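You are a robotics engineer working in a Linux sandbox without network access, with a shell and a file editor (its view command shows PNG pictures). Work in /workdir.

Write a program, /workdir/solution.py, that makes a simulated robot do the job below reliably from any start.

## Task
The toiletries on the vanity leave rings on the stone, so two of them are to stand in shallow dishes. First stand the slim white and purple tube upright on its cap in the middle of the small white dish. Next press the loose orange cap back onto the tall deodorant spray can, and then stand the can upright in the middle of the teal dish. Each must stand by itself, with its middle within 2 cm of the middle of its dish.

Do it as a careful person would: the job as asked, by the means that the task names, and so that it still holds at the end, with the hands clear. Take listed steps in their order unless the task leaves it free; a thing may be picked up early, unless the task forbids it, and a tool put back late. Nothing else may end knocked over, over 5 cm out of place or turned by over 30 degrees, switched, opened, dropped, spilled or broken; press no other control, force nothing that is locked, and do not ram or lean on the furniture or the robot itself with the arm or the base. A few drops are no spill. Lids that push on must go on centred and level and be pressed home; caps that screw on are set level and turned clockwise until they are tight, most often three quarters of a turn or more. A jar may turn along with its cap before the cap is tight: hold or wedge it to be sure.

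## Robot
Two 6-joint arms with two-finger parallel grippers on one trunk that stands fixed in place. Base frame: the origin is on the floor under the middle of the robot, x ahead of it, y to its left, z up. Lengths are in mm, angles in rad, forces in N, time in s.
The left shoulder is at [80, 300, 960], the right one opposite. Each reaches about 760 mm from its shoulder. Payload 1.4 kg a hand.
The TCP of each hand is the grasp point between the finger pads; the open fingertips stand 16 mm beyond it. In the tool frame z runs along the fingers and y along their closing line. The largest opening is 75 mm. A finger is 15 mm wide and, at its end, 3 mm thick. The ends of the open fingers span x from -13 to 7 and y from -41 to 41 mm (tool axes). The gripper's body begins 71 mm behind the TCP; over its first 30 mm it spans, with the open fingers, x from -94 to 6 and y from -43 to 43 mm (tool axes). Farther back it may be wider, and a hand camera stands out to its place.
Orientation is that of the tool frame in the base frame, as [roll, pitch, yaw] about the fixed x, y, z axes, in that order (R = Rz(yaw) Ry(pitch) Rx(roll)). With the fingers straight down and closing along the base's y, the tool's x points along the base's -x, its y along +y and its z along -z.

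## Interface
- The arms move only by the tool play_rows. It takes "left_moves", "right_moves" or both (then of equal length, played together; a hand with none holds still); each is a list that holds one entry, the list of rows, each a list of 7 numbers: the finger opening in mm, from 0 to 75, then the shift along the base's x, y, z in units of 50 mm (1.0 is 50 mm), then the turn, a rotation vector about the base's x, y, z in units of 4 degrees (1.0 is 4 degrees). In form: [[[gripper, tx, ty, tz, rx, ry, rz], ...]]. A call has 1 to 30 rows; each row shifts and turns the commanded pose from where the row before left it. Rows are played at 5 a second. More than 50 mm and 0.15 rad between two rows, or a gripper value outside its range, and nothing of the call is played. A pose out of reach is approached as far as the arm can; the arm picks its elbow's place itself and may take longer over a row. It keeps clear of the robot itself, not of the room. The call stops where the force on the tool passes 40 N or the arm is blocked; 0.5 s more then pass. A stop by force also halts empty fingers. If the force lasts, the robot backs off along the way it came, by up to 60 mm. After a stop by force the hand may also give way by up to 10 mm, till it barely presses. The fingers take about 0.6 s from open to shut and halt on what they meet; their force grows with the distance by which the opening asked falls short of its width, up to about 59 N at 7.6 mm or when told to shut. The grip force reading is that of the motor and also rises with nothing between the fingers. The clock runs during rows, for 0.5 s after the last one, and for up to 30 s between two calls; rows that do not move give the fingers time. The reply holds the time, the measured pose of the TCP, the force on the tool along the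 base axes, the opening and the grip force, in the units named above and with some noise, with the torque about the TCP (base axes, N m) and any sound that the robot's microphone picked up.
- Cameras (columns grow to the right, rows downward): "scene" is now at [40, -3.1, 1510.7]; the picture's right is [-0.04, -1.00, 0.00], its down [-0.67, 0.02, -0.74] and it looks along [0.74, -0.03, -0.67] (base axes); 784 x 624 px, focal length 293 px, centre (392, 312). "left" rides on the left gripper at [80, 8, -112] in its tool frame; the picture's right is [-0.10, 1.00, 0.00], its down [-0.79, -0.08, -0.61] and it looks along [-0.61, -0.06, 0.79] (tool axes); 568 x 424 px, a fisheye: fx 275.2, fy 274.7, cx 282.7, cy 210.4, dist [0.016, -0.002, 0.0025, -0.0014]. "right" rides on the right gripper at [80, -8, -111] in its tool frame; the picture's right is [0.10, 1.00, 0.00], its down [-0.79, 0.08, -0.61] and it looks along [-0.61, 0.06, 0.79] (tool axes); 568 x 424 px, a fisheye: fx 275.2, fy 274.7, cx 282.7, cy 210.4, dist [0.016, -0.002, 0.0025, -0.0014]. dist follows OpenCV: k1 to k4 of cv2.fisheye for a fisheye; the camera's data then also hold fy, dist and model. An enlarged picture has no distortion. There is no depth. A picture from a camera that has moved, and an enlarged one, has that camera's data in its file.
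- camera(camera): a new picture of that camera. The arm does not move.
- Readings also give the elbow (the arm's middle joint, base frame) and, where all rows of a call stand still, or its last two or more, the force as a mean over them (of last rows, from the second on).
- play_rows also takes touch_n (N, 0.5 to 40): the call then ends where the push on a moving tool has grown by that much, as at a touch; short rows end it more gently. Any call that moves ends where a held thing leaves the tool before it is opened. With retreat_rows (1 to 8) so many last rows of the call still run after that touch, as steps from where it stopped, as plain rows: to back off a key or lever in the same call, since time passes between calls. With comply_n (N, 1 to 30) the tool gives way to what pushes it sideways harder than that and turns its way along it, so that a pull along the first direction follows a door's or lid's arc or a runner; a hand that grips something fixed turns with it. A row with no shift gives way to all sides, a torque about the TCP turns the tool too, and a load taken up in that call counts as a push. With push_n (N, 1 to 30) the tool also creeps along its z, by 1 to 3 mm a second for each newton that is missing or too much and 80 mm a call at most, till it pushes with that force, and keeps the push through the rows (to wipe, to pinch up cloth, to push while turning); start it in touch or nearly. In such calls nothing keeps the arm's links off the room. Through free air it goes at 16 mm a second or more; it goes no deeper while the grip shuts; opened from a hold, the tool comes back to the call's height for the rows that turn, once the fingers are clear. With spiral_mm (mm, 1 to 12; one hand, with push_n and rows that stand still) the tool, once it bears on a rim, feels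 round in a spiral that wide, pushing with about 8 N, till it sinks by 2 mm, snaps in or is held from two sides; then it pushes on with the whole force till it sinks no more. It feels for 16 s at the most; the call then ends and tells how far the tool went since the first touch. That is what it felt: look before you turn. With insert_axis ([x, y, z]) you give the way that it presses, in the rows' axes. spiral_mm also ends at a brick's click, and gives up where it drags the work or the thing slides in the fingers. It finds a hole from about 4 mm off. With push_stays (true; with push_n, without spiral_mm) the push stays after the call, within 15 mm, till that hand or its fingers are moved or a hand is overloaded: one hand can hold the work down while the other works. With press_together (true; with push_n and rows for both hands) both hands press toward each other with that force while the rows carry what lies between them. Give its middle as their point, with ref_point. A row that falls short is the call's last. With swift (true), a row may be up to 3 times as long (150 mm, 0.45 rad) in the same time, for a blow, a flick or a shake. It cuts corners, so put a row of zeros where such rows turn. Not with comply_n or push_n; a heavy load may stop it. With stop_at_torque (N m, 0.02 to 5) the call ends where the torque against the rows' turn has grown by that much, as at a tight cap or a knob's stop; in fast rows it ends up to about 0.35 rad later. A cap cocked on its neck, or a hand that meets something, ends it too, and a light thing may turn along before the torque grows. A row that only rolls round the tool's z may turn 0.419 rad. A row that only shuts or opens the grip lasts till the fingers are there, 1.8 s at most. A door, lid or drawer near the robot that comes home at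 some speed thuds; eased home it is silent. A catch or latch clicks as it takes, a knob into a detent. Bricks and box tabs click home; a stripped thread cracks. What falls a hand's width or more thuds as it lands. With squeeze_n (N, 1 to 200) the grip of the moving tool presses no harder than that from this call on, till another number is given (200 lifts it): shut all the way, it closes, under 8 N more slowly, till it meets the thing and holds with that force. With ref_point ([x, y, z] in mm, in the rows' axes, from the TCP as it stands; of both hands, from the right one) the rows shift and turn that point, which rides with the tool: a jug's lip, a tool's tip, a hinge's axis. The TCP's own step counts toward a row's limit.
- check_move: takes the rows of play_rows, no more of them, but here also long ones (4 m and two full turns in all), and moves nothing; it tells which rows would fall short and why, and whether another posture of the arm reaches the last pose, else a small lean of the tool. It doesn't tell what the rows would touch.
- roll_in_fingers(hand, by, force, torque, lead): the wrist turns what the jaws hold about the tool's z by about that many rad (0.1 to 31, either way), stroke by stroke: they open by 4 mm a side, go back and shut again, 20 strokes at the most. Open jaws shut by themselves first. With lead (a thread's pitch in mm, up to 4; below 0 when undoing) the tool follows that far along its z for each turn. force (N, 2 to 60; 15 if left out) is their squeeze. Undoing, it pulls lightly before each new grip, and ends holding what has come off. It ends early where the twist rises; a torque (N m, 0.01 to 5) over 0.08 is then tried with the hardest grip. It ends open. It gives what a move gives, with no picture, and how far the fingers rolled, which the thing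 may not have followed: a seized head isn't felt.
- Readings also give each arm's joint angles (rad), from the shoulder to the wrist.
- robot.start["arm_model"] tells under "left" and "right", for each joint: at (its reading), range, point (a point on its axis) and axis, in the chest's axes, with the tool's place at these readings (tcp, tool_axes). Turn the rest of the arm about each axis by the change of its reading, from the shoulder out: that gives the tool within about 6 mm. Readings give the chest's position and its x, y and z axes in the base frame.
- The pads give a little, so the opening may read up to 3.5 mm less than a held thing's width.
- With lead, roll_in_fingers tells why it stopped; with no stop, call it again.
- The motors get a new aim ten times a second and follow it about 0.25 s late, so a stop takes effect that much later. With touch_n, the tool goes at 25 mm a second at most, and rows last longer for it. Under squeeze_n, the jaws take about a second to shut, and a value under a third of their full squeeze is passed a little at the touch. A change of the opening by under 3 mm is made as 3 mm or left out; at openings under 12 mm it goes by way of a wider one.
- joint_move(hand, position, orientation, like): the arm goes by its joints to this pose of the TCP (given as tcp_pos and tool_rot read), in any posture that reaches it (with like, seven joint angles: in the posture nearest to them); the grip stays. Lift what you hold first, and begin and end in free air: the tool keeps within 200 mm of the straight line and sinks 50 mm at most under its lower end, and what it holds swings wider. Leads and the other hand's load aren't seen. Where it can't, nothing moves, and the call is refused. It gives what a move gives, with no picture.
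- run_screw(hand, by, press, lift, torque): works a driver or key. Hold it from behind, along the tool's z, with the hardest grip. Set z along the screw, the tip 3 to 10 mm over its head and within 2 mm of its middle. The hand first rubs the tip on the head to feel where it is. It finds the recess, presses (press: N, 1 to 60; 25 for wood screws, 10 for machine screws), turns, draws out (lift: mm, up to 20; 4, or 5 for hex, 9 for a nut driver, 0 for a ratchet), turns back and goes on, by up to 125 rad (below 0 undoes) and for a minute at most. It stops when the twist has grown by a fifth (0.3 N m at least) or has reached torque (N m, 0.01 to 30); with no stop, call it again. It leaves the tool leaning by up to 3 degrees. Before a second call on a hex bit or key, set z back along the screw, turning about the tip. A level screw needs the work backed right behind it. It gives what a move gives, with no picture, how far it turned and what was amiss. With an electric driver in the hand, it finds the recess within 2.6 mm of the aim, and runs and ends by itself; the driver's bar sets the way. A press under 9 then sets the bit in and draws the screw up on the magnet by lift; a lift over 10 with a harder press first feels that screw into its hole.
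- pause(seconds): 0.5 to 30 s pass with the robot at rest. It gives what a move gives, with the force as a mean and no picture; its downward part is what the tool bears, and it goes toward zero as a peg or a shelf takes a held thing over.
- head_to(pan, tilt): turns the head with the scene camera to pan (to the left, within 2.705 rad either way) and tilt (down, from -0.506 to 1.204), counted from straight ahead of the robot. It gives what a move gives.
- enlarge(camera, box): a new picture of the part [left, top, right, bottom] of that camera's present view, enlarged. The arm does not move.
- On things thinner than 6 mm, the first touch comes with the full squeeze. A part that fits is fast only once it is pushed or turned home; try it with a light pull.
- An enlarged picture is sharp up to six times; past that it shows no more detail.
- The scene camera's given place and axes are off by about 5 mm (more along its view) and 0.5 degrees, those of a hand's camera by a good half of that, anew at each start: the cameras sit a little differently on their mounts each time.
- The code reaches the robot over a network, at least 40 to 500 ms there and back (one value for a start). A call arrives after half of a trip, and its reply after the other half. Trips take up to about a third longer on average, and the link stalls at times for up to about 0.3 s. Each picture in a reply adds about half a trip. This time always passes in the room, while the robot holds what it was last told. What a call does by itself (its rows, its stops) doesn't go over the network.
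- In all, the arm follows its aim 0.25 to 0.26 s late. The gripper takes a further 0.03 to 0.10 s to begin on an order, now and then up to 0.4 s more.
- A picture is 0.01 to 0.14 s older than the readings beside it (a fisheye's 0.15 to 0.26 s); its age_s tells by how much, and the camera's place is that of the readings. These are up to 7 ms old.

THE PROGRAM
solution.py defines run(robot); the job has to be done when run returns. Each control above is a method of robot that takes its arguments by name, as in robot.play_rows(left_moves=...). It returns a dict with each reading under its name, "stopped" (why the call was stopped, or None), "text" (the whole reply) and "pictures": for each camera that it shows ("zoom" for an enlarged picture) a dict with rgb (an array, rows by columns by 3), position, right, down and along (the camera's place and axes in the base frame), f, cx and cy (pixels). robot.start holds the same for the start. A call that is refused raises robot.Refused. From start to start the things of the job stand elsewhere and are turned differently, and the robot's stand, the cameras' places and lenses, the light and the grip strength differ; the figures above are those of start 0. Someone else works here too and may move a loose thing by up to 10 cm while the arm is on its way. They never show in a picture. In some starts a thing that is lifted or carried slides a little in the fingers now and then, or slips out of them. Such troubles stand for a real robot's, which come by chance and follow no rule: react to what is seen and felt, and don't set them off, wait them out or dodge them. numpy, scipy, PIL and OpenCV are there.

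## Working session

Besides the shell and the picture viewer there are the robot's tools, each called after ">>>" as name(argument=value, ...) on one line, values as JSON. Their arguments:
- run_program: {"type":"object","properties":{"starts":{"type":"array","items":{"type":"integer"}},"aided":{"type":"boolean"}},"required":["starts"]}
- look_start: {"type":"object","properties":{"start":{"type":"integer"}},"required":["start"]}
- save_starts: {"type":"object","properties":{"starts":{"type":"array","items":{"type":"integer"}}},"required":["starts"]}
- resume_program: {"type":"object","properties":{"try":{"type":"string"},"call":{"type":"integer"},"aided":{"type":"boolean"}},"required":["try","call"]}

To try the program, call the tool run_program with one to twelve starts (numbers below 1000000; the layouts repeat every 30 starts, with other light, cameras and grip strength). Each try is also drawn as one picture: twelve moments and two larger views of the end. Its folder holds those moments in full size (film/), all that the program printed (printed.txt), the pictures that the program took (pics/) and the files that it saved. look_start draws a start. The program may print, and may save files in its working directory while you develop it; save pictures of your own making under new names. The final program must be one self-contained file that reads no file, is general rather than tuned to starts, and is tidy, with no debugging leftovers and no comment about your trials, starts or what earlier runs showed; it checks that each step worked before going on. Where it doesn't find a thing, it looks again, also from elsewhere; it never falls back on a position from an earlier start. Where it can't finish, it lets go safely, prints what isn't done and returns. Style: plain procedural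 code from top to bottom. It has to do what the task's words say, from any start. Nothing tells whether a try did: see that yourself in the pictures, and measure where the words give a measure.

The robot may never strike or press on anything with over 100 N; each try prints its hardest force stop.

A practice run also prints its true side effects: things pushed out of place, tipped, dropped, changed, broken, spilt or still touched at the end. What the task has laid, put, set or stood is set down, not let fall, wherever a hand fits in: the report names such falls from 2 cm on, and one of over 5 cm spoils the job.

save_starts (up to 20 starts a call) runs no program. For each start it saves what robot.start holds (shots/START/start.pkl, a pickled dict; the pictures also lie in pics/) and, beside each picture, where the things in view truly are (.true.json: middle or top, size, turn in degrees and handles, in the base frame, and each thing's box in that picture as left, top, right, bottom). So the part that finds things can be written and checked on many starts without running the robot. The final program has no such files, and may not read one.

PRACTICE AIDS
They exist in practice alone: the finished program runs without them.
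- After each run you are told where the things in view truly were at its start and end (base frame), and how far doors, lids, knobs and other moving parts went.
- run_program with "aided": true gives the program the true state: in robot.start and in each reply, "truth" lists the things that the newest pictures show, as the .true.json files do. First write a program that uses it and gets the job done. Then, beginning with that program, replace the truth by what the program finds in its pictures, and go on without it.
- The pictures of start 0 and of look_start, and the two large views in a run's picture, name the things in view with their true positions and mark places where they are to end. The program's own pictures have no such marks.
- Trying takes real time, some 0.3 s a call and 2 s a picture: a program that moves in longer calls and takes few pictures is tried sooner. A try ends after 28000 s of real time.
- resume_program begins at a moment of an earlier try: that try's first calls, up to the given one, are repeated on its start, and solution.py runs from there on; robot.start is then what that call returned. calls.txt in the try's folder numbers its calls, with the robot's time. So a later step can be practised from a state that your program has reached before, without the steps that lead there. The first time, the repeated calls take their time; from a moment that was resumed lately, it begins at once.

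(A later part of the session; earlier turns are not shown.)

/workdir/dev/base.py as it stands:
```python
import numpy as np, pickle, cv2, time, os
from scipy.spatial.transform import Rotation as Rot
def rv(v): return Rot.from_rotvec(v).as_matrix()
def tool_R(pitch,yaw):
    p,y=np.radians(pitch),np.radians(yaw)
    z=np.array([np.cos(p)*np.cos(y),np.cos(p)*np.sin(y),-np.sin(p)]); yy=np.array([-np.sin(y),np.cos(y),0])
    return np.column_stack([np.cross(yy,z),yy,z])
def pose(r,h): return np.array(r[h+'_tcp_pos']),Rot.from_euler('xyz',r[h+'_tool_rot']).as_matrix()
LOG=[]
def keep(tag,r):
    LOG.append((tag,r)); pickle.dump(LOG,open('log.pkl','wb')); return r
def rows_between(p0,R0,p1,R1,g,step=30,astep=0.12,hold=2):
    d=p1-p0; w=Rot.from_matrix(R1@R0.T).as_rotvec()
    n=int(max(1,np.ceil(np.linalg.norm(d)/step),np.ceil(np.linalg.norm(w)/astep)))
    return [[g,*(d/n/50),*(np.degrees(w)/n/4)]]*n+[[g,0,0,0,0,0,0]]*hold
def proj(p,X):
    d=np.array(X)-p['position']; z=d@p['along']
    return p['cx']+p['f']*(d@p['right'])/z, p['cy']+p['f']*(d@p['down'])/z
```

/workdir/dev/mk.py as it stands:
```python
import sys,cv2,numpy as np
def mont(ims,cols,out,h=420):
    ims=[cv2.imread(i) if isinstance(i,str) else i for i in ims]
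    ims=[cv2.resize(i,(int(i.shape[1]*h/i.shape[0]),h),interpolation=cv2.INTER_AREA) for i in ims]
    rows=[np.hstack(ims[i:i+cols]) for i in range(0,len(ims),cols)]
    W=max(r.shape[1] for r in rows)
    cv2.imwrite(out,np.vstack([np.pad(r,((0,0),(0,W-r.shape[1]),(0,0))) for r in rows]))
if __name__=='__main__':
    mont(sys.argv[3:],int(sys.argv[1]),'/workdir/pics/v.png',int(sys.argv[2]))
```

```bash
cd /workdir/dev; cat > cam.py <<'E'
import numpy as np, cv2, pickle
from scipy.spatial.transform import Rotation as Rot
def rv(v): return Rot.from_rotvec(v).as_matrix()
def axes(p):
    u,_,v=np.linalg.svd(np.column_stack([p['right'],p['down'],p['along']])); return u@v
def project(p,X,C=None,A=None):
    C=p['position'] if C is None else C; A=axes(p) if A is None else A
    d=(np.asarray(X,float)-C)@A
    if 'dist' in p:
        r=np.hypot(d[...,0],d[...,1])+1e-9; t=np.arctan2(r,d[...,2]); k=p['dist']; t2=t*t
        s=t*(1+t2*(k[0]+t2*(k[1]+t2*(k[2]+t2*k[3]))))/r
        s=np.where(t>1.35,1e3,s)
    else: s=1/np.maximum(d[...,2],1e-3)
    return np.stack([p['cx']+p['f']*s*d[...,0],p['cy']+p.get('fy',p['f'])*s*d[...,1]],-1)
def topview(p,x0,x1,y0,y1,res=1.0,z=895,C=None,A=None):
    X,Y=np.meshgrid(np.arange(x1,x0,-res),np.arange(y1,y0,-res),indexing='ij')
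    uv=project(p,np.stack([X,Y,0*X+z],-1),C,A).astype(np.float32)
    return cv2.remap(p['rgb'],uv[...,0],uv[...,1],cv2.INTER_CUBIC)
def pic(r): return list(r['pictures'].values())[0]
E
cat > t1.py <<'E'
from cam import *
from mk import mont
L=pickle.load(open('../runs/005_start0/log.pkl','rb'))
print([t for t,r in L])
ims=[topview(pic(L[i][1]),400,800,-250,400)[:,:,::-1] for i in (2,4,6,7,9,10)]
mont(ims,2,'../pics/v.png',400)
mont([pic(L[i][1])['rgb'][:,:,::-1] for i in (-2,-1)],2,'../pics/v2.png',560)
E
python3 t1.py
```

```text
['start', 'scene', 'sz', 'sz', 'sz', 'sz', 'left', 'left', 'left', 'left', 'left', 'left', 'left', 'left', 'left', 'right', 'right', 'right', 'right', 'right', 'right', 'right', 'right', 'right', 'grip', 'gripz']
```

View /workdir/pics/v.png

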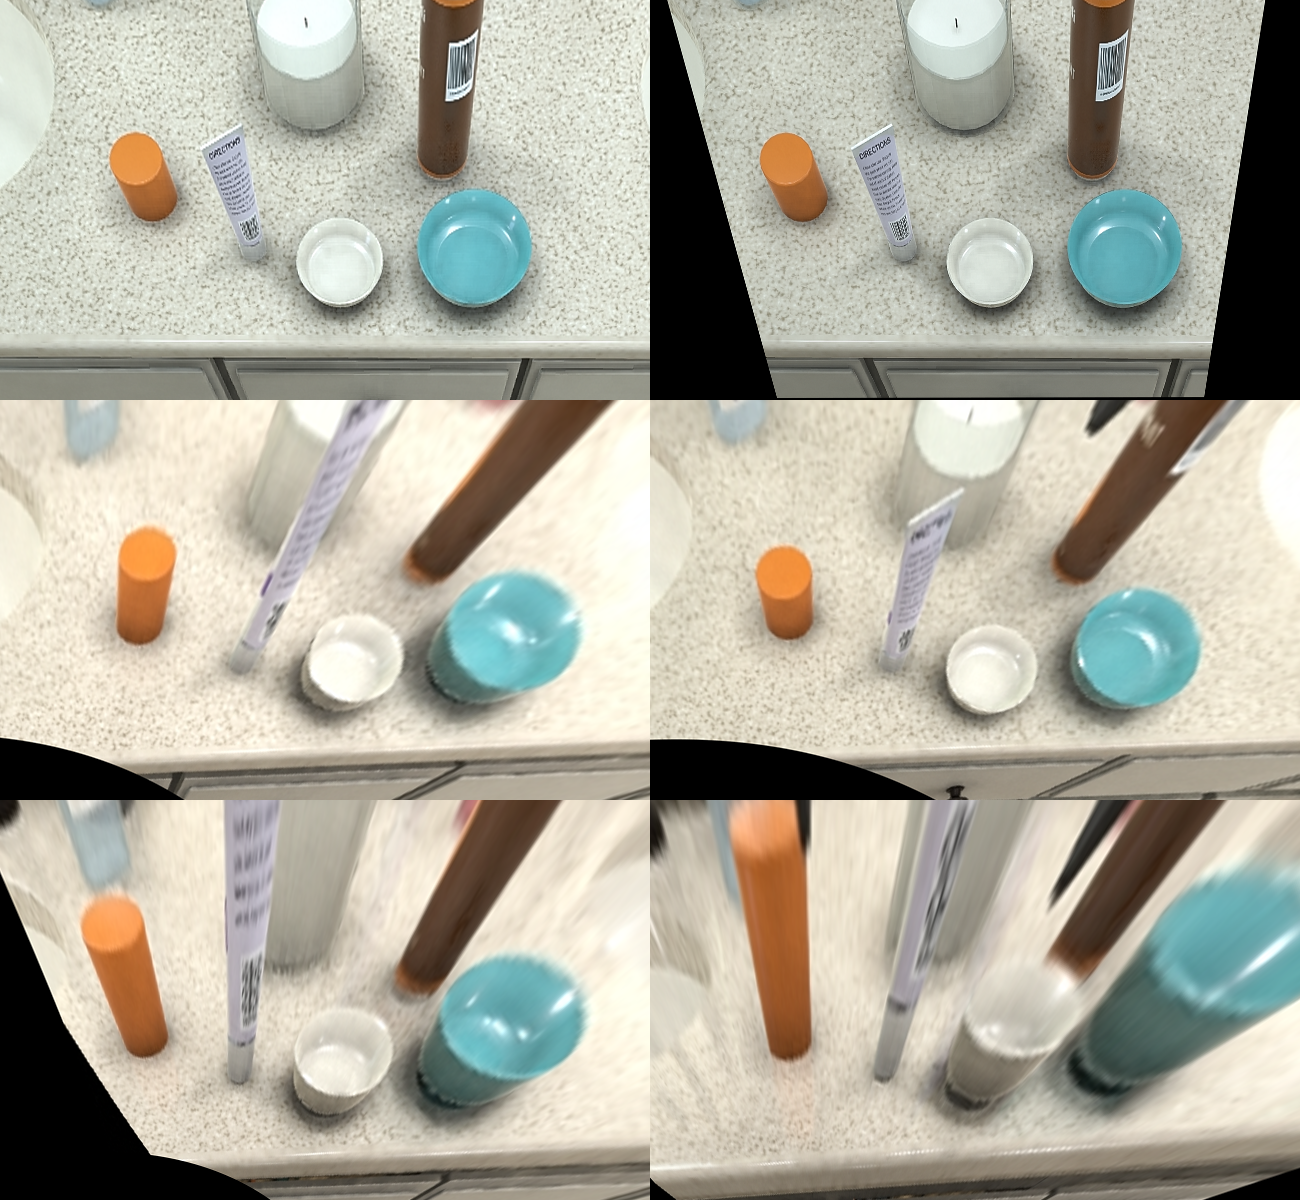

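View /workdir/pics/v2.png

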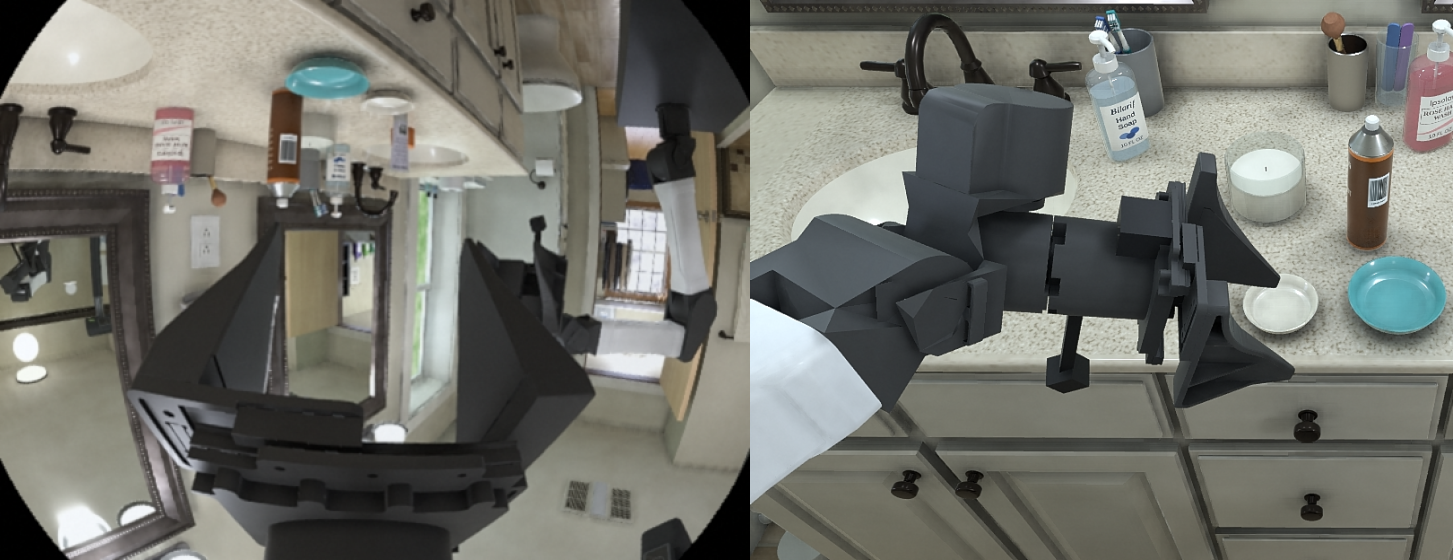

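```bash
cd /workdir/dev; cat >> cam.py <<'E'
def rays(p,uv):
    """camera-frame unit rays"""
    uv=np.asarray(uv,float)
    x=(uv[...,0]-p['cx'])/p['f']; y=(uv[...,1]-p['cy'])/p.get('fy',p['f'])
    if 'dist' in p:
        rd=np.hypot(x,y)+1e-9; t=rd.copy(); k=p['dist']
        for _ in range(6):
            t2=t*t; t=rd/(1+t2*(k[0]+t2*(k[1]+t2*(k[2]+t2*k[3]))))
        return np.stack([x*np.sin(t)/rd,y*np.sin(t)/rd,np.cos(t)],-1)
    d=np.stack([x,y,np.ones_like(x)],-1); return d/np.linalg.norm(d,axis=-1,keepdims=True)
def segments(p):
    """straight edges as pairs of camera-frame rays"""
    g=cv2.cvtColor(p['rgb'],cv2.COLOR_RGB2GRAY); out=[]
    lsd=cv2.createLineSegmentDetector()
    if 'dist' not in p:
        s=lsd.detect(g)[0].reshape(-1,2,2); return rays(p,s)
    for turn in (-0.5,0.5):
        V=rv([0,turn,0]); f=300
        u,v=np.meshgrid(np.arange(-200,200),np.arange(-290,290))
        d=np.stack([u,v,0*u+f],-1)@V.T
        uv=project(p,d,np.zeros(3),np.eye(3)).astype(np.float32)
        im=cv2.remap(g,uv[...,0],uv[...,1],cv2.INTER_CUBIC,borderMode=cv2.BORDER_REPLICATE)
        s=lsd.detect(im)[0].reshape(-1,2,2)-[200,290]
        d=np.concatenate([s,np.full(s.shape[:2]+(1,),f)],-1)@V.T
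        uv=project(p,d,np.zeros(3),np.eye(3))
        ok=((uv>2)&(uv<np.array(g.shape[::-1])-3)).all((1,2))&(np.hypot(uv[...,0]-p['cx'],uv[...,1]-p['cy'])<290).all(1)
        out.append(d[ok]/np.linalg.norm(d[ok],axis=-1,keepdims=True))
    return np.concatenate(out)
def level(p,A0=None,dbg=None):
    s=segments(p); A=axes(p) if A0 is None else A0
    n=np.cross(s[:,0],s[:,1]); L=np.linalg.norm(n,axis=1); k=L>0.05; n=n[k]/L[k,None]; L=L[k]; s=s[k]
    w=np.minimum(L,0.3)
    g=np.radians(np.arange(-9,9.1,1.5)); W=np.stack(np.meshgrid(g,g,g),-1).reshape(-1,3)
    As=Rot.from_rotvec(W).as_matrix()@A
    e=np.abs(np.einsum('kij,nj->kni',As,n)).min(2)
    sc=(np.exp(-0.5*(e/0.02)**2)*w).sum(1)
    A=As[sc.argmax()]
    for sig in (0.02,0.012,0.008,0.006,0.006,0.006):
        m=n@A.T; k=np.abs(m).argmin(1); r=m[np.arange(len(m)),k]
        J=np.cross(m,np.eye(3)[k])
        sg=sig*np.maximum(1,0.15/L)
        ww=np.exp(-0.5*(r/sg/1.5)**2)/sg**2
        H=(J*ww[:,None]).T@J
        A=rv(-np.linalg.solve(H+np.eye(3)*50,(J*ww[:,None]).T@r))@A
    if dbg is not None:
        for a,kk,rr in zip(s,k,np.abs(r/sg)):
            uv=project(p,a,np.zeros(3),np.eye(3)).astype(int)
            cv2.line(dbg,tuple(uv[0]),tuple(uv[1]),[(255,0,0),(0,255,0),(0,0,255)][kk] if rr<2 else (255,255,0),1)
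    return A,np.degrees(np.sqrt(np.diag(np.linalg.inv(H))))
E
cat > t2.py <<'E'
from cam import *
from mk import mont
import time
np.set_printoptions(precision=2,suppress=True,linewidth=150)
for st in (0,3,5):
  L=pickle.load(open(f'../runs/005_start{st}/log.pkl','rb'))
  ims=[]
  for i,(t,r) in enumerate(L[:-2]):
    if t in('scene','left','right'):
        p=pic(r); d=p['rgb'].copy(); t0=time.time()
        A,sd=level(p,dbg=d)
        w=Rot.from_matrix(A@axes(p).T).as_rotvec()
        if t=='scene': print(t,np.degrees(w),sd);continue
        R=Rot.from_euler('xyz',r[t+'_tool_rot']).as_matrix()
        print(t,np.array(r[t+'_tcp_pos']).round(),'base',np.degrees(w),'tool',np.degrees(R.T@w),sd,round(time.time()-t0,2))
        ims.append(d[:,:,::-1])
  if st==0: mont([ims[i] for i in (0,1,4,5,11,14)],2,'../pics/v.png',424)
E
python3 t2.py
```

```text
scene [0.09 0.21 0.15] [0.05 0.08 0.06]Traceback (most recent call last):
  File "/workdir/dev/t2.py", line 14, in <module>
    R=Rot.from_euler('xyz',r[t+'_tool_rot']).as_matrix()
                           ~^^^^^^^^^^^^^^^
KeyError: 'left_tool_rot'
```

View /workdir/pics/v.png

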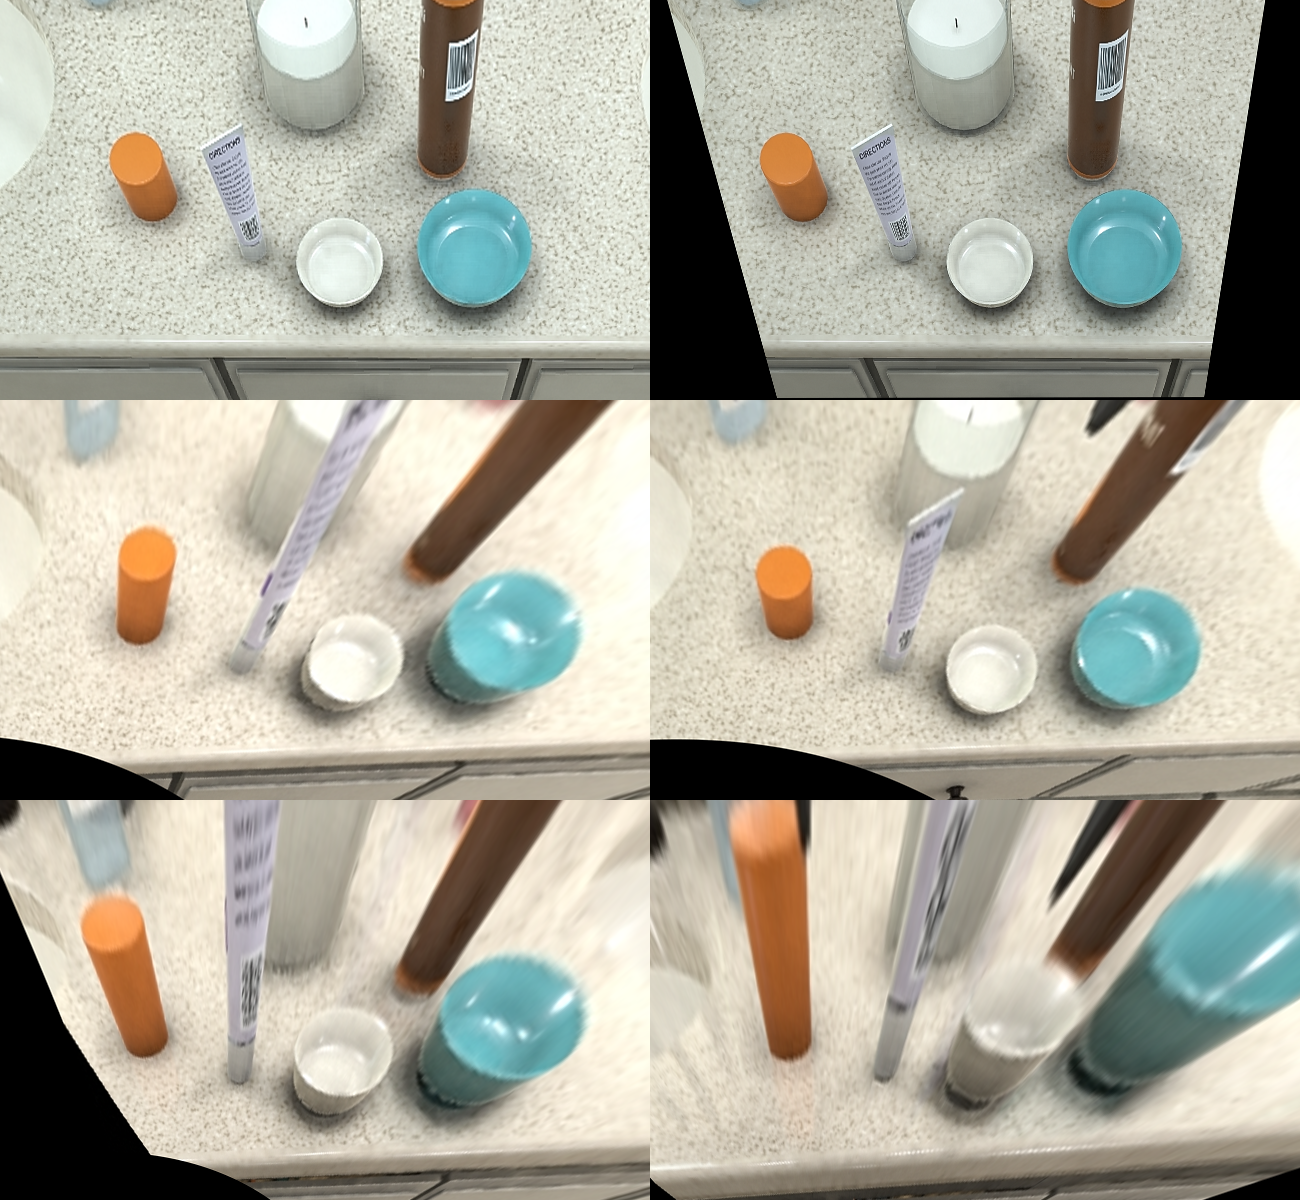

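```bash
cd /workdir/dev; python3 - <<'E'
s=open('t2.py').read()
s=s.replace("""        R=Rot.from_euler('xyz',r[t+'_tool_rot']).as_matrix()
        print(t,np.array(r[t+'_tcp_pos']).round(),'base',np.degrees(w),'tool',np.degrees(R.T@w),sd,round(time.time()-t0,2))""","""        sg=1 if t=='left' else -1
        M=np.array([[-.1*sg,1,0],[-.79,-.08*sg,-.61],[-.61,-.06*sg,.79]]); R=axes(p)@M
        print(t[0],p['position'].round(),'base',np.degrees(w),'tool',np.degrees(R.T@w),round(sd.max(),2))""")
open('t2.py','w').write(s)
E
python3 t2.py
```

```text
scene [0.09 0.21 0.15] [0.05 0.08 0.06]
l [ 263.  303. 1101.] base [ 1.02 -2.36 -1.56] tool [-0.15 -1.89  2.33] 0.12
l [ 317.  230. 1166.] base [ 1.06 -1.74 -1.56] tool [-0.37 -1.53  2.03] 0.11
l [ 333.  184. 1132.] base [ 1.   -2.45 -1.35] tool [-0.63 -1.47  2.5 ] 0.11
l [ 297.  175. 1012.] base [ 1.05 -2.41 -1.46] tool [-0.27 -1.56  2.55] 0.11
l [278. 232. 972.] base [ 1.44 -1.98 -1.26] tool [-0.19 -1.69  2.16] 0.14
l [280. 278. 965.] base [ 1.8  -1.91 -0.53] tool [-0.23 -1.59  2.15] 0.13
l [320.  98. 983.] base [ 1.06 -2.66 -0.83] tool [-0.12 -1.16  2.74] 0.13
l [ 274.   58. 1134.] base [ 0.87 -1.43 -2.27] tool [ 1.   -1.42  2.23] 0.16
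l [ 268.  301. 1103.] base [ 1.35 -2.12 -1.53] tool [-0.32 -1.56  2.48] 0.12
r [ 262. -304. 1100.] base [ 1.8   1.5  -1.31] tool [-0.64  0.81  2.48] 0.11
r [ 317. -231. 1168.] base [ 1.14  1.58 -1.62] tool [-0.38  1.35  2.11] 0.13
r [ 334. -185. 1132.] base [ 0.74  1.98 -1.09] tool [-0.47  1.21  1.99] 0.1
r [ 296. -177. 1009.] base [ 0.66  1.84 -1.02] tool [-0.19  1.25  1.8 ] 0.11
r [ 274. -229.  970.] base [ 1.2   1.41 -0.71] tool [-0.39  1.17  1.55] 0.17
r [ 280. -279.  964.] base [ 1.85  1.59 -0.06] tool [-0.67  1.26  1.98] 0.11
r [ 320. -102.  981.] base [-0.06  2.23 -0.31] tool [-0.22  1.64  1.53] 0.13
r [ 273.  -59. 1132.] base [ 0.3   1.19 -2.1 ] tool [1.28 1.18 1.7 ] 0.17
r [ 265. -304. 1102.] base [ 1.91  1.42 -0.86] tool [-1.    0.7   2.21] 0.11
scene [-0.2   0.26  0.12] [0.06 0.09 0.07]
l [ 266.  305. 1103.] base [ 0.21  3.21 -1.11] tool [1.39 3.12 0.16] 0.12
l [ 319.  232. 1166.] base [ 1.12  3.49 -1.14] tool [0.15 3.65 1.22] 0.1
l [ 337.  184. 1130.] base [ 1.9   2.99 -1.1 ] tool [0.85 3.57 0.69] 0.11
l [ 298.  178. 1008.] base [ 2.21  2.93 -1.42] tool [0.79 3.67 1.25] 0.11
l [279. 233. 971.] base [ 1.81  3.52 -1.07] tool [0.06 3.81 1.54] 0.15
l [282. 280. 963.] base [ 0.93  3.35 -1.25] tool [1.06 3.48 0.76] 0.1
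l [322.  98. 987.] base [ 3.4   2.25 -1.16] tool [0.79 4.01 1.17] 0.14
l [ 275.   59. 1131.] base [ 3.19  2.66 -3.09] tool [-0.05  2.71  4.41] 0.21
l [ 267.  302. 1102.] base [ 0.24  3.31 -1.23] tool [1.49 3.22 0.24] 0.12
r [ 261. -303. 1099.] base [-2.42 -1.73  2.13] tool [ 0.54 -0.82 -3.52] 0.11
r [ 316. -230. 1167.] base [-1.97 -1.47  2.84] tool [ 0.45 -1.09 -3.56] 0.11
r [ 333. -185. 1130.] base [-2.37 -2.21  2.07] tool [ 0.84 -0.48 -3.71] 0.13
r [ 297. -177. 1013.] base [-2.54 -2.22  1.98] tool [ 0.65 -0.63 -3.8 ] 0.11
r [ 275. -230.  971.] base [-2.88 -1.35  1.87] tool [ 0.58 -0.8  -3.55] 0.15
r [ 278. -279.  964.] base [-3.23 -1.36  0.98] tool [ 0.27 -0.77 -3.54] 0.13
r [ 319. -102.  983.] base [-2.59 -3.03  0.8 ] tool [ 0.61 -0.35 -4.  ] 0.11
r [ 272.  -59. 1132.] base [-2.66 -1.27  2.65] tool [ 0.01 -1.24 -3.75] 0.2
r [ 266. -302. 1102.] base [-2.53 -1.54  2.32] tool [ 0.4  -0.6  -3.68] 0.12
scene [0.06 0.17 0.61] [0.07 0.09 0.07]
l [ 212.  305. 1102.] base [-0.52 -1.18 -0.38] tool [ 0.34 -1.29  0.21] 0.13
l [ 270.  232. 1167.] base [-0.61 -0.9  -0.31] tool [ 0.54 -0.99  0.04] 0.13
l [ 286.  183. 1132.] base [-0.25 -0.97 -0.52] tool [ 0.12 -0.94  0.61] 0.12
l [ 248.  176. 1012.] base [-0.37 -0.91 -0.76] tool [ 0.49 -0.98  0.59] 0.12
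l [229. 230. 972.] base [-0.43 -0.96 -0.75] tool [ 0.73 -1.03  0.3 ] 0.13
l [233. 279. 966.] base [-0.17 -1.17 -0.73] tool [ 0.67 -1.19  0.28] 0.12
l [271. 101. 982.] base [ 0.39 -0.89 -0.37] tool [ 0.04 -0.37  0.97] 0.15
l [ 224.   59. 1132.] base [-0.33 -0.45 -0.4 ] tool [ 0.51 -0.46  0.05] 0.23
l [ 219.  301. 1103.] base [-0.52 -1.03 -0.59] tool [ 0.52 -1.15  0.31] 0.12
r [ 210. -304. 1101.] base [ 3.92 -3.11 -3.39] tool [ 0.43 -4.27  4.27] 0.1
r [ 266. -231. 1167.] base [ 4.25 -3.39 -3.66] tool [-1.26 -4.15  4.94] 0.18
r [ 282. -186. 1133.] base [ 4.99 -1.63 -3.36] tool [ 0.05 -4.19  4.62] 0.14
r [ 247. -177. 1012.] base [ 5.63 -1.5  -2.68] tool [-0.65 -4.17  4.84] 0.11
r [ 224. -231.  971.] base [ 5.3  -3.13 -2.6 ] tool [-1.01 -4.07  5.21] 0.15
r [ 230. -280.  963.] base [ 4.99 -3.43 -1.24] tool [-0.33 -4.25  4.49] 0.15
r [ 267. -101.  981.] base [ 5.67  0.23 -1.56] tool [-0.08 -3.82  4.49] 0.14
r [ 222.  -59. 1131.] base [ 6.06 -2.46 -4.31] tool [-1.23 -2.57  7.29] 0.33
r [ 217. -302. 1103.] base [ 4.16 -3.03 -3.15] tool [ 0.16 -4.28  4.28] 0.11
```

View /workdir/pics/v.png

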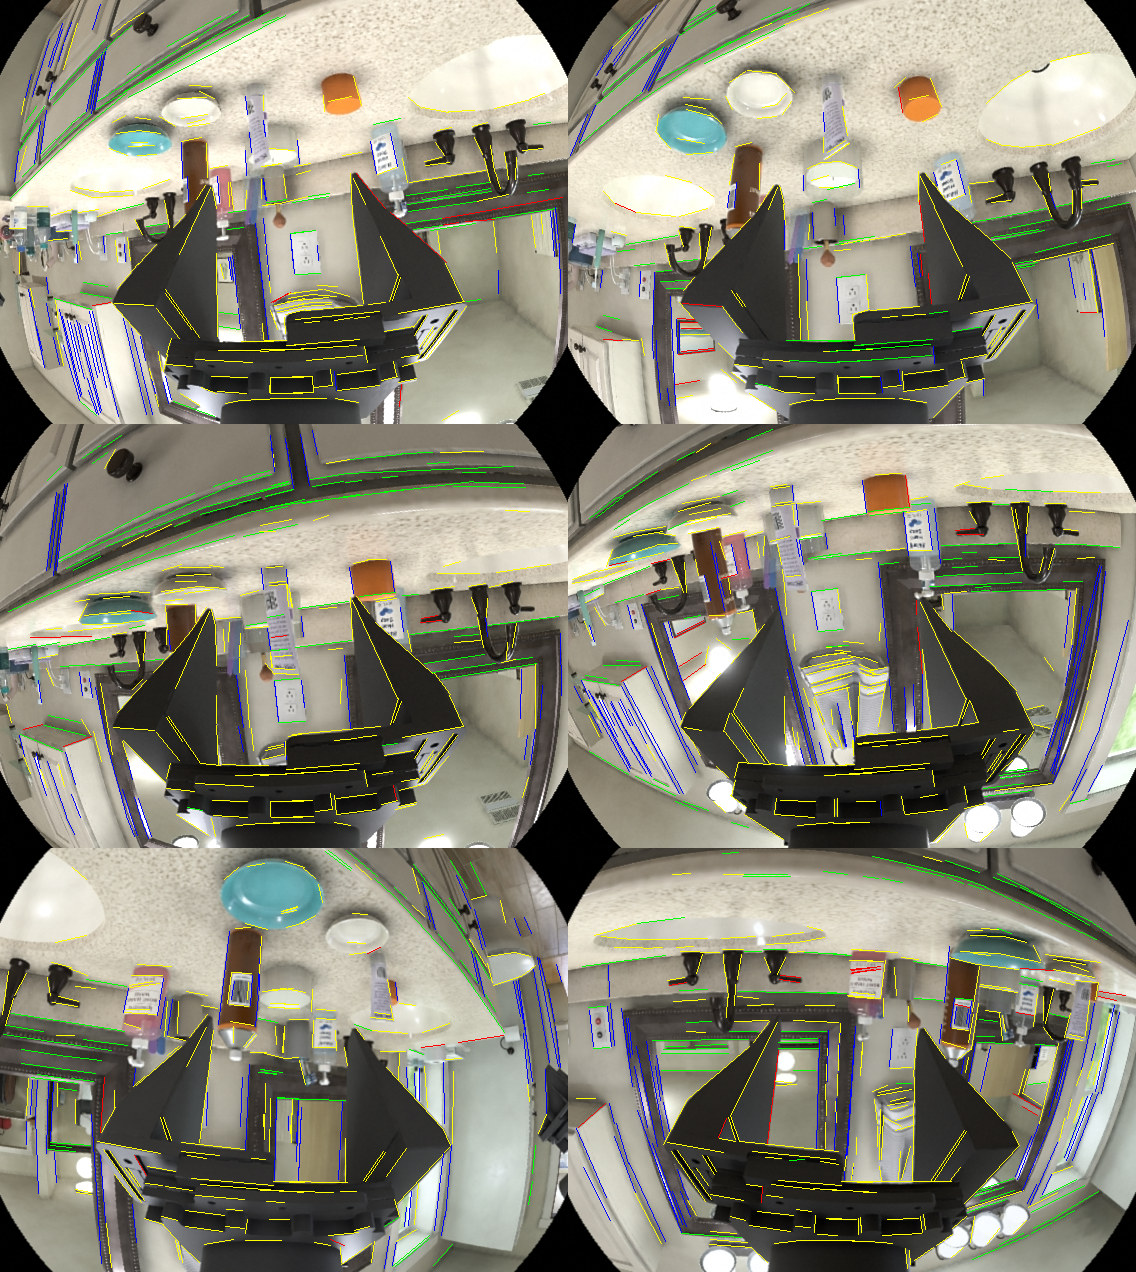

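```bash
cd /workdir; cat > dev/e3.py <<'E'
def run(robot):
    r=robot.start
    keep('start',r)
    T={t['name']:np.array(t['centre']) for t in r['truth']}
    cmd={h:pose(r,h) for h in ('left','right')}
    def go(h,p,R,g=75):
        p=np.array(p,float)
        rows=rows_between(*cmd[h],p,R,g,hold=4)
        for i in range(0,len(rows),30):
            r=robot.play_rows(**{h+'_moves':[rows[i:i+30]]})
        cmd[h]=(p,R)
        if r['stopped']: print(h,p,r['stopped'])
        return keep('move',r)
    def look(h,tag):
        keep(tag,robot.camera(camera=h))
        keep(tag+'z',robot.enlarge(camera=h,box=[172,40,392,260]))
    for h,s in (('left',1),('right',-1)):
        p,R=cmd[h]
        go(h,[p[0]-20,p[1],1000],R)
        go(h,[300,s*400,1080],tool_R(45,s*20))
    robot.head_to(pan=0,tilt=0.8)
    sc=keep('scene',robot.camera(camera='scene'))['pictures']['scene']
    for n in ('night serum','deodorant spray','deodorant cap','shell dish','ring dish','jar candle'):
        u,v=proj(sc,T[n])
        keep('sz '+n,robot.enlarge(camera='scene',box=[int(u-65),int(v-52),int(u+65),int(v+52)]))
    def front(h,n,yaw,d,z,pitch=45):
        c=T[n]; a=np.radians(yaw)
        p=np.array([c[0]-d*np.cos(a),c[1]-d*np.sin(a),z])
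        go(h,[*p[:2],1110],tool_R(pitch,yaw)); go(h,p,tool_R(pitch,yaw)); look(h,n)
        go(h,[*p[:2],1110],tool_R(pitch,yaw))
    front('left','night serum',-60,90,965)
    front('left','night serum',30,90,965)
    front('left','deodorant cap',0,70,935)
    front('left','shell dish',0,80,935)
    go('left',[300,400,1080],tool_R(45,20))
    front('right','ring dish',20,90,935)
    front('right','deodorant spray',50,90,1050)
    front('right','deodorant spray',50,130,985)
    go('right',[300,-400,1080],tool_R(45,-20))
    for g in (75,50,25,0):
        for h in ('left','right'):
            go(h,*cmd[h],g); keep('gap%d'%g+h,robot.camera(camera=h))
    go('left',[420,60,1150],tool_R(0,-75))
    go('right',[330,-120,1170],tool_R(45,70))
    keep('grip',robot.camera(camera='right'))
    u,v=proj(sc,[400,130,1150])
    keep('gripz',robot.enlarge(camera='scene',box=[int(u-150),int(v-120),int(u+150),int(v+120)]))
E
cat dev/base.py dev/e3.py > solution.py
```

```text
(no output)
```

>>> run_program(starts=[0], aided=true)

```text
start 0: the program ran to its end; ended at 111 s after 69 calls; force stops 0; side effects: none; picture: runs/006_start0/film.png
truly, at the start (base frame, mm): night serum middle [547.0, 158.0, 950.0], turned 121.0 degrees; shell dish middle [520.0, 70.0, 906.0], turned 0.0 degrees; deodorant spray middle [639.0, -30.0, 986.0], turned 165.0 degrees; ring dish middle [530.0, -60.0, 908.0], turned 0.0 degrees; deodorant cap middle [600.0, 260.0, 914.0], turned 0.0 degrees; jar candle middle [710.0, 98.0, 932.0], turned 0.0 degrees; top vanity drawer middle [643.0, 41.0, 765.0], slid to 0.0 (shut 0.0, open 390.0); hand soap middle [812.0, 305.0, 971.0], turned -50.0 degrees
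truly, at the end (base frame, mm): night serum middle [547.0, 158.0, 950.0], turned 121.0 degrees; shell dish middle [520.0, 70.0, 906.0], turned 0.0 degrees; deodorant spray middle [639.0, -30.0, 986.0], turned 165.0 degrees; ring dish middle [530.0, -60.0, 908.0], turned 0.0 degrees; deodorant cap middle [600.0, 260.0, 914.0], turned 0.0 degrees; jar candle middle [710.0, 98.0, 932.0], turned 0.0 degrees; top vanity drawer middle [643.0, 41.0, 765.0], slid to 0.0 (shut 0.0, open 390.0)
truly, parts that move: top vanity drawer slides from 0 (shut) to 390 (open) mm: 0 at the start, 0 to 0 on the way, 0 at the end; hand soap pump slides from 0 (shut) to 14 (open) mm: -0 at the start, -0 to -0 on the way, -0 at the end; rose hand wash pump slides from 0 (shut) to 14 (open) mm: -0 at the start, -0 to -0 on the way, -0 at the end; left sink cold tap turns from 0 (shut) to 80 (open) degrees: 0 at the start, 0 to 0 on the way, 0 at the end; dental tape lid turns from 0 (shut) to 120 (open) degrees: -0 at the start, -0 to -0 on the way, -0 at the end
```

```bash
cd /workdir/dev; cat > t3.py <<'E'
from cam import *
from mk import mont
L=pickle.load(open('../runs/006_start0/log.pkl','rb'))
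ims=[pic(r)['rgb'][::-1,::-1,::-1] for t,r in L if t.endswith('z') and t!='gripz']
mont(ims,4,'../pics/v.png',400)
D=dict(L)
mont([pic(D[k])['rgb'][:,:,::-1] for k in ('gap75left','gap0left','grip','gripz')],2,'../pics/v2.png',424)
E
python3 t3.py
```

```text
(no output)
```

View /workdir/pics/v.png

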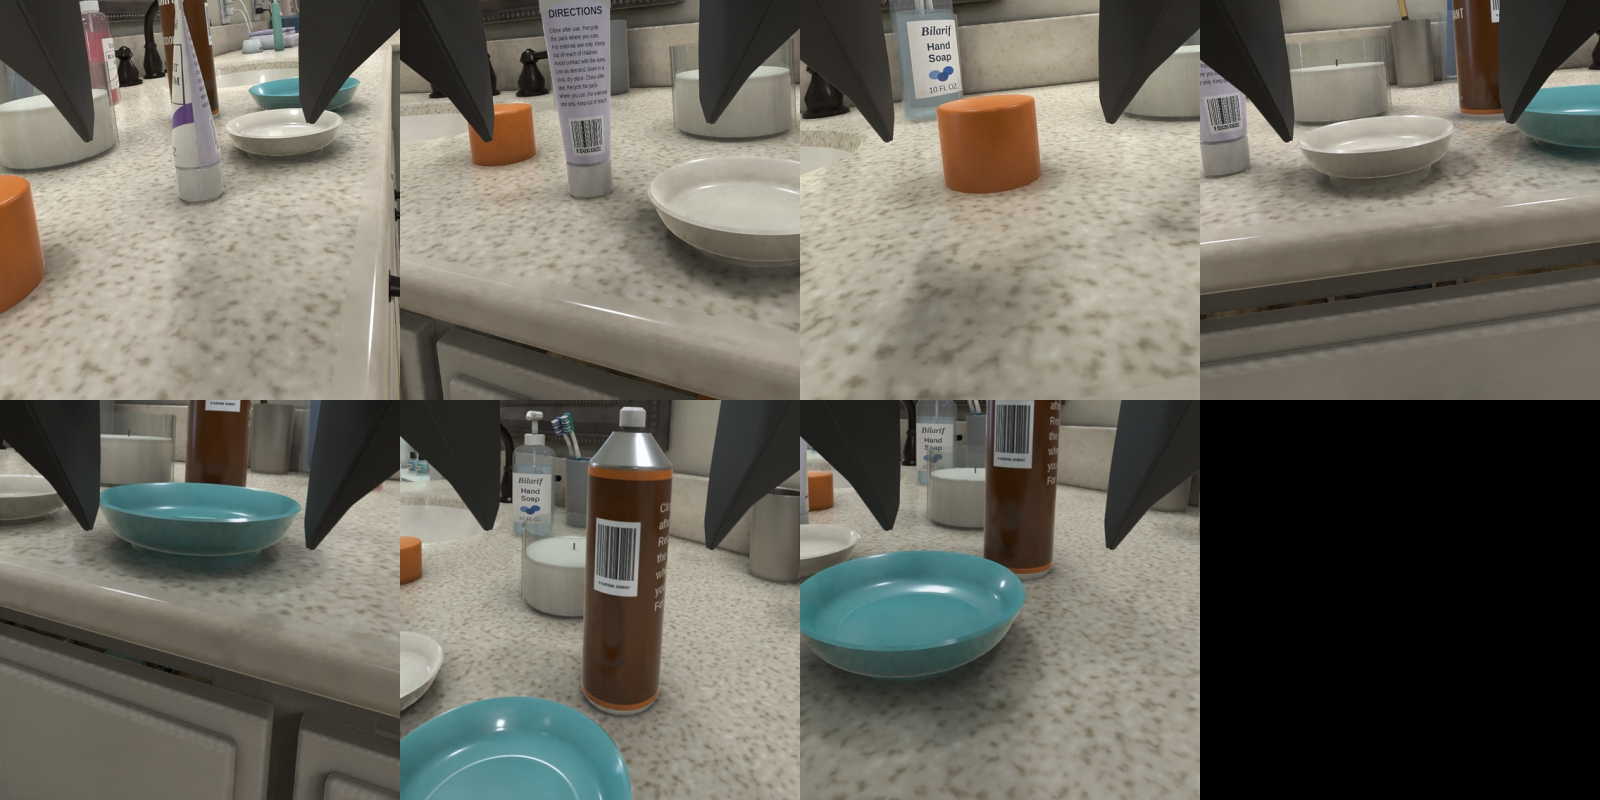

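View /workdir/pics/v2.png

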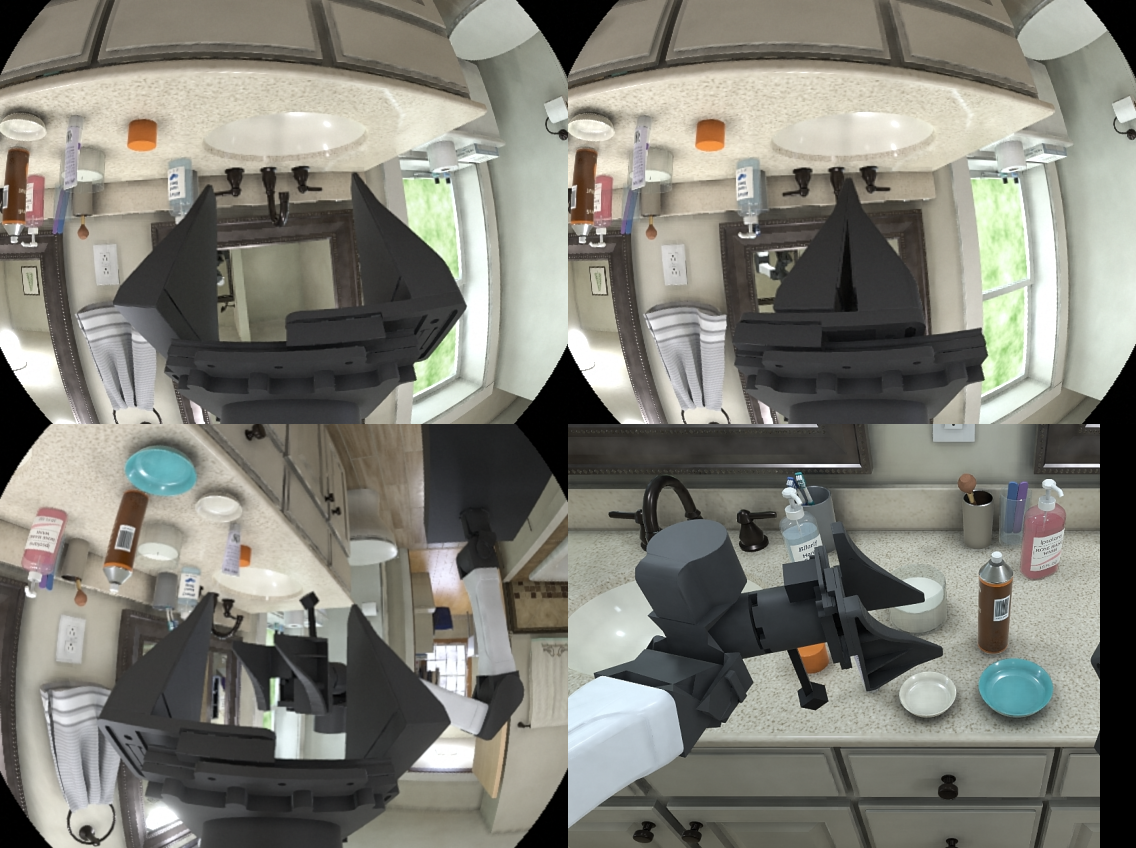

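```bash
cd /workdir/dev; cat > t4.py <<'E'
from cam import *
from mk import mont
np.set_printoptions(precision=3,suppress=True,linewidth=150)
L=pickle.load(open('../runs/006_start0/log.pkl','rb'))
def pose(r,h): return np.array(r[h+'_tcp_pos']),Rot.from_euler('xyz',r[h+'_tool_rot']).as_matrix()
i=[t for t,r in L].index('gap75left'); p=pic(L[i][1]); P,R=pose(L[i-1][1],'left')
C=R.T@(p['position']-P); A=R.T@axes(p); print(C,A.T)
def tri(a,b,dy):
    ra=A@rays(p,a); rb=A@rays(p,b)
    s=np.linalg.lstsq(np.column_stack([ra,-rb]),np.array([0,-dy,0.]),rcond=None)
    return C+ra*s[0][0], s[1]
print('outer',tri((114,301),(208,309),37.5)); print('tip',tri((208,184),(281,179),37.5)); print('outer r',tri((466,301),(352,305),-37.5)); print('upper r',tri((449,262),(342,268),-37.5)); print('tip r',tri((355,173),(282,178),-37.5))
def onplane(uv,k,val):
    r=A@rays(p,uv); return C+r*(val-C[k])/r[k]
for uv in [(167,343),(414,365),(290,312),(380,320)]: print(uv,onplane(uv,0,6))
# side view of each thing on the vertical plane through its axis
T={t['name']:np.array(t['centre']) for t in L[0][1]['truth']}
ims=[]
for i,(t,r) in enumerate(L):
    if t in T:
        p=pic(r); z=pic(L[i+1][1]); A,_=level(p); Az=A@axes(p).T@axes(z)
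        c=T[t]; d=c-p['position']; d[2]=0; d/=np.linalg.norm(d); side=np.array([d[1],-d[0],0])
        H,W=(200,40) if 'spray' in t else (125,35) if 'serum' in t else (60,70)
        k=4
        s,h=np.meshgrid(np.arange(-W,W,1/k),np.arange(H-15,-15,-1/k))
        X=np.array([c[0],c[1],895])+s[...,None]*side+h[...,None]*[0,0,1]
        uv=project(z,X,p['position'],Az).astype(np.float32)
        im=cv2.remap(z['rgb'],uv[...,0],uv[...,1],cv2.INTER_CUBIC)[:,:,::-1].copy()
        for hh in range(-10,H-15,10):
            for ss in range(-W//10*10+10,W,10): cv2.circle(im,(int((ss+W)*k),int((H-15-hh)*k)),2 if hh==0 or ss==0 else 1,(0,0,255),-1)
        ims.append(im); print(t,p['position']-c)
pad=lambda i,h:np.pad(i,((h-i.shape[0],0),(0,4),(0,0)))
cv2.imwrite('../pics/v.png',np.hstack([pad(ims[0],800),pad(ims[1],800),pad(np.vstack(ims[2:5]),800),pad(ims[5],800)]))
E
python3 t4.py
```

```text
[  78.951    8.394 -111.232] [[-0.097  0.995 -0.001]
 [-0.787 -0.077 -0.613]
 [-0.61  -0.059  0.79 ]]
outer (array([  8.202, -59.57 , -65.217]), array([1.676]))
tip (array([  9.738, -36.655,   5.432]), array([0.886]))
outer r (array([  8.945,  58.504, -73.421]), array([19.318]))
upper r (array([ 11.021,  57.796, -58.488]), array([5.606]))
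tip r (array([ 7.011, 38.637,  8.645]), array([0.04]))
(167, 343) [  6.    -34.22  -78.447]
(414, 365) [  6.     36.627 -88.808]
(290, 312) [  6.      3.536 -67.187]
(380, 320) [  6.     30.045 -72.951]
night serum [-106.3  199.    38.6]
night serum [-200.1 -106.2   36.2]
deodorant cap [-206.1    5.6   49.1]
shell dish [-214.6    5.1   56.8]
ring dish [-209.3  -82.4   53.6]
deodorant spray [-187.4 -162.4   85.1]
deodorant spray [-215.1 -194.1   19.7]
```

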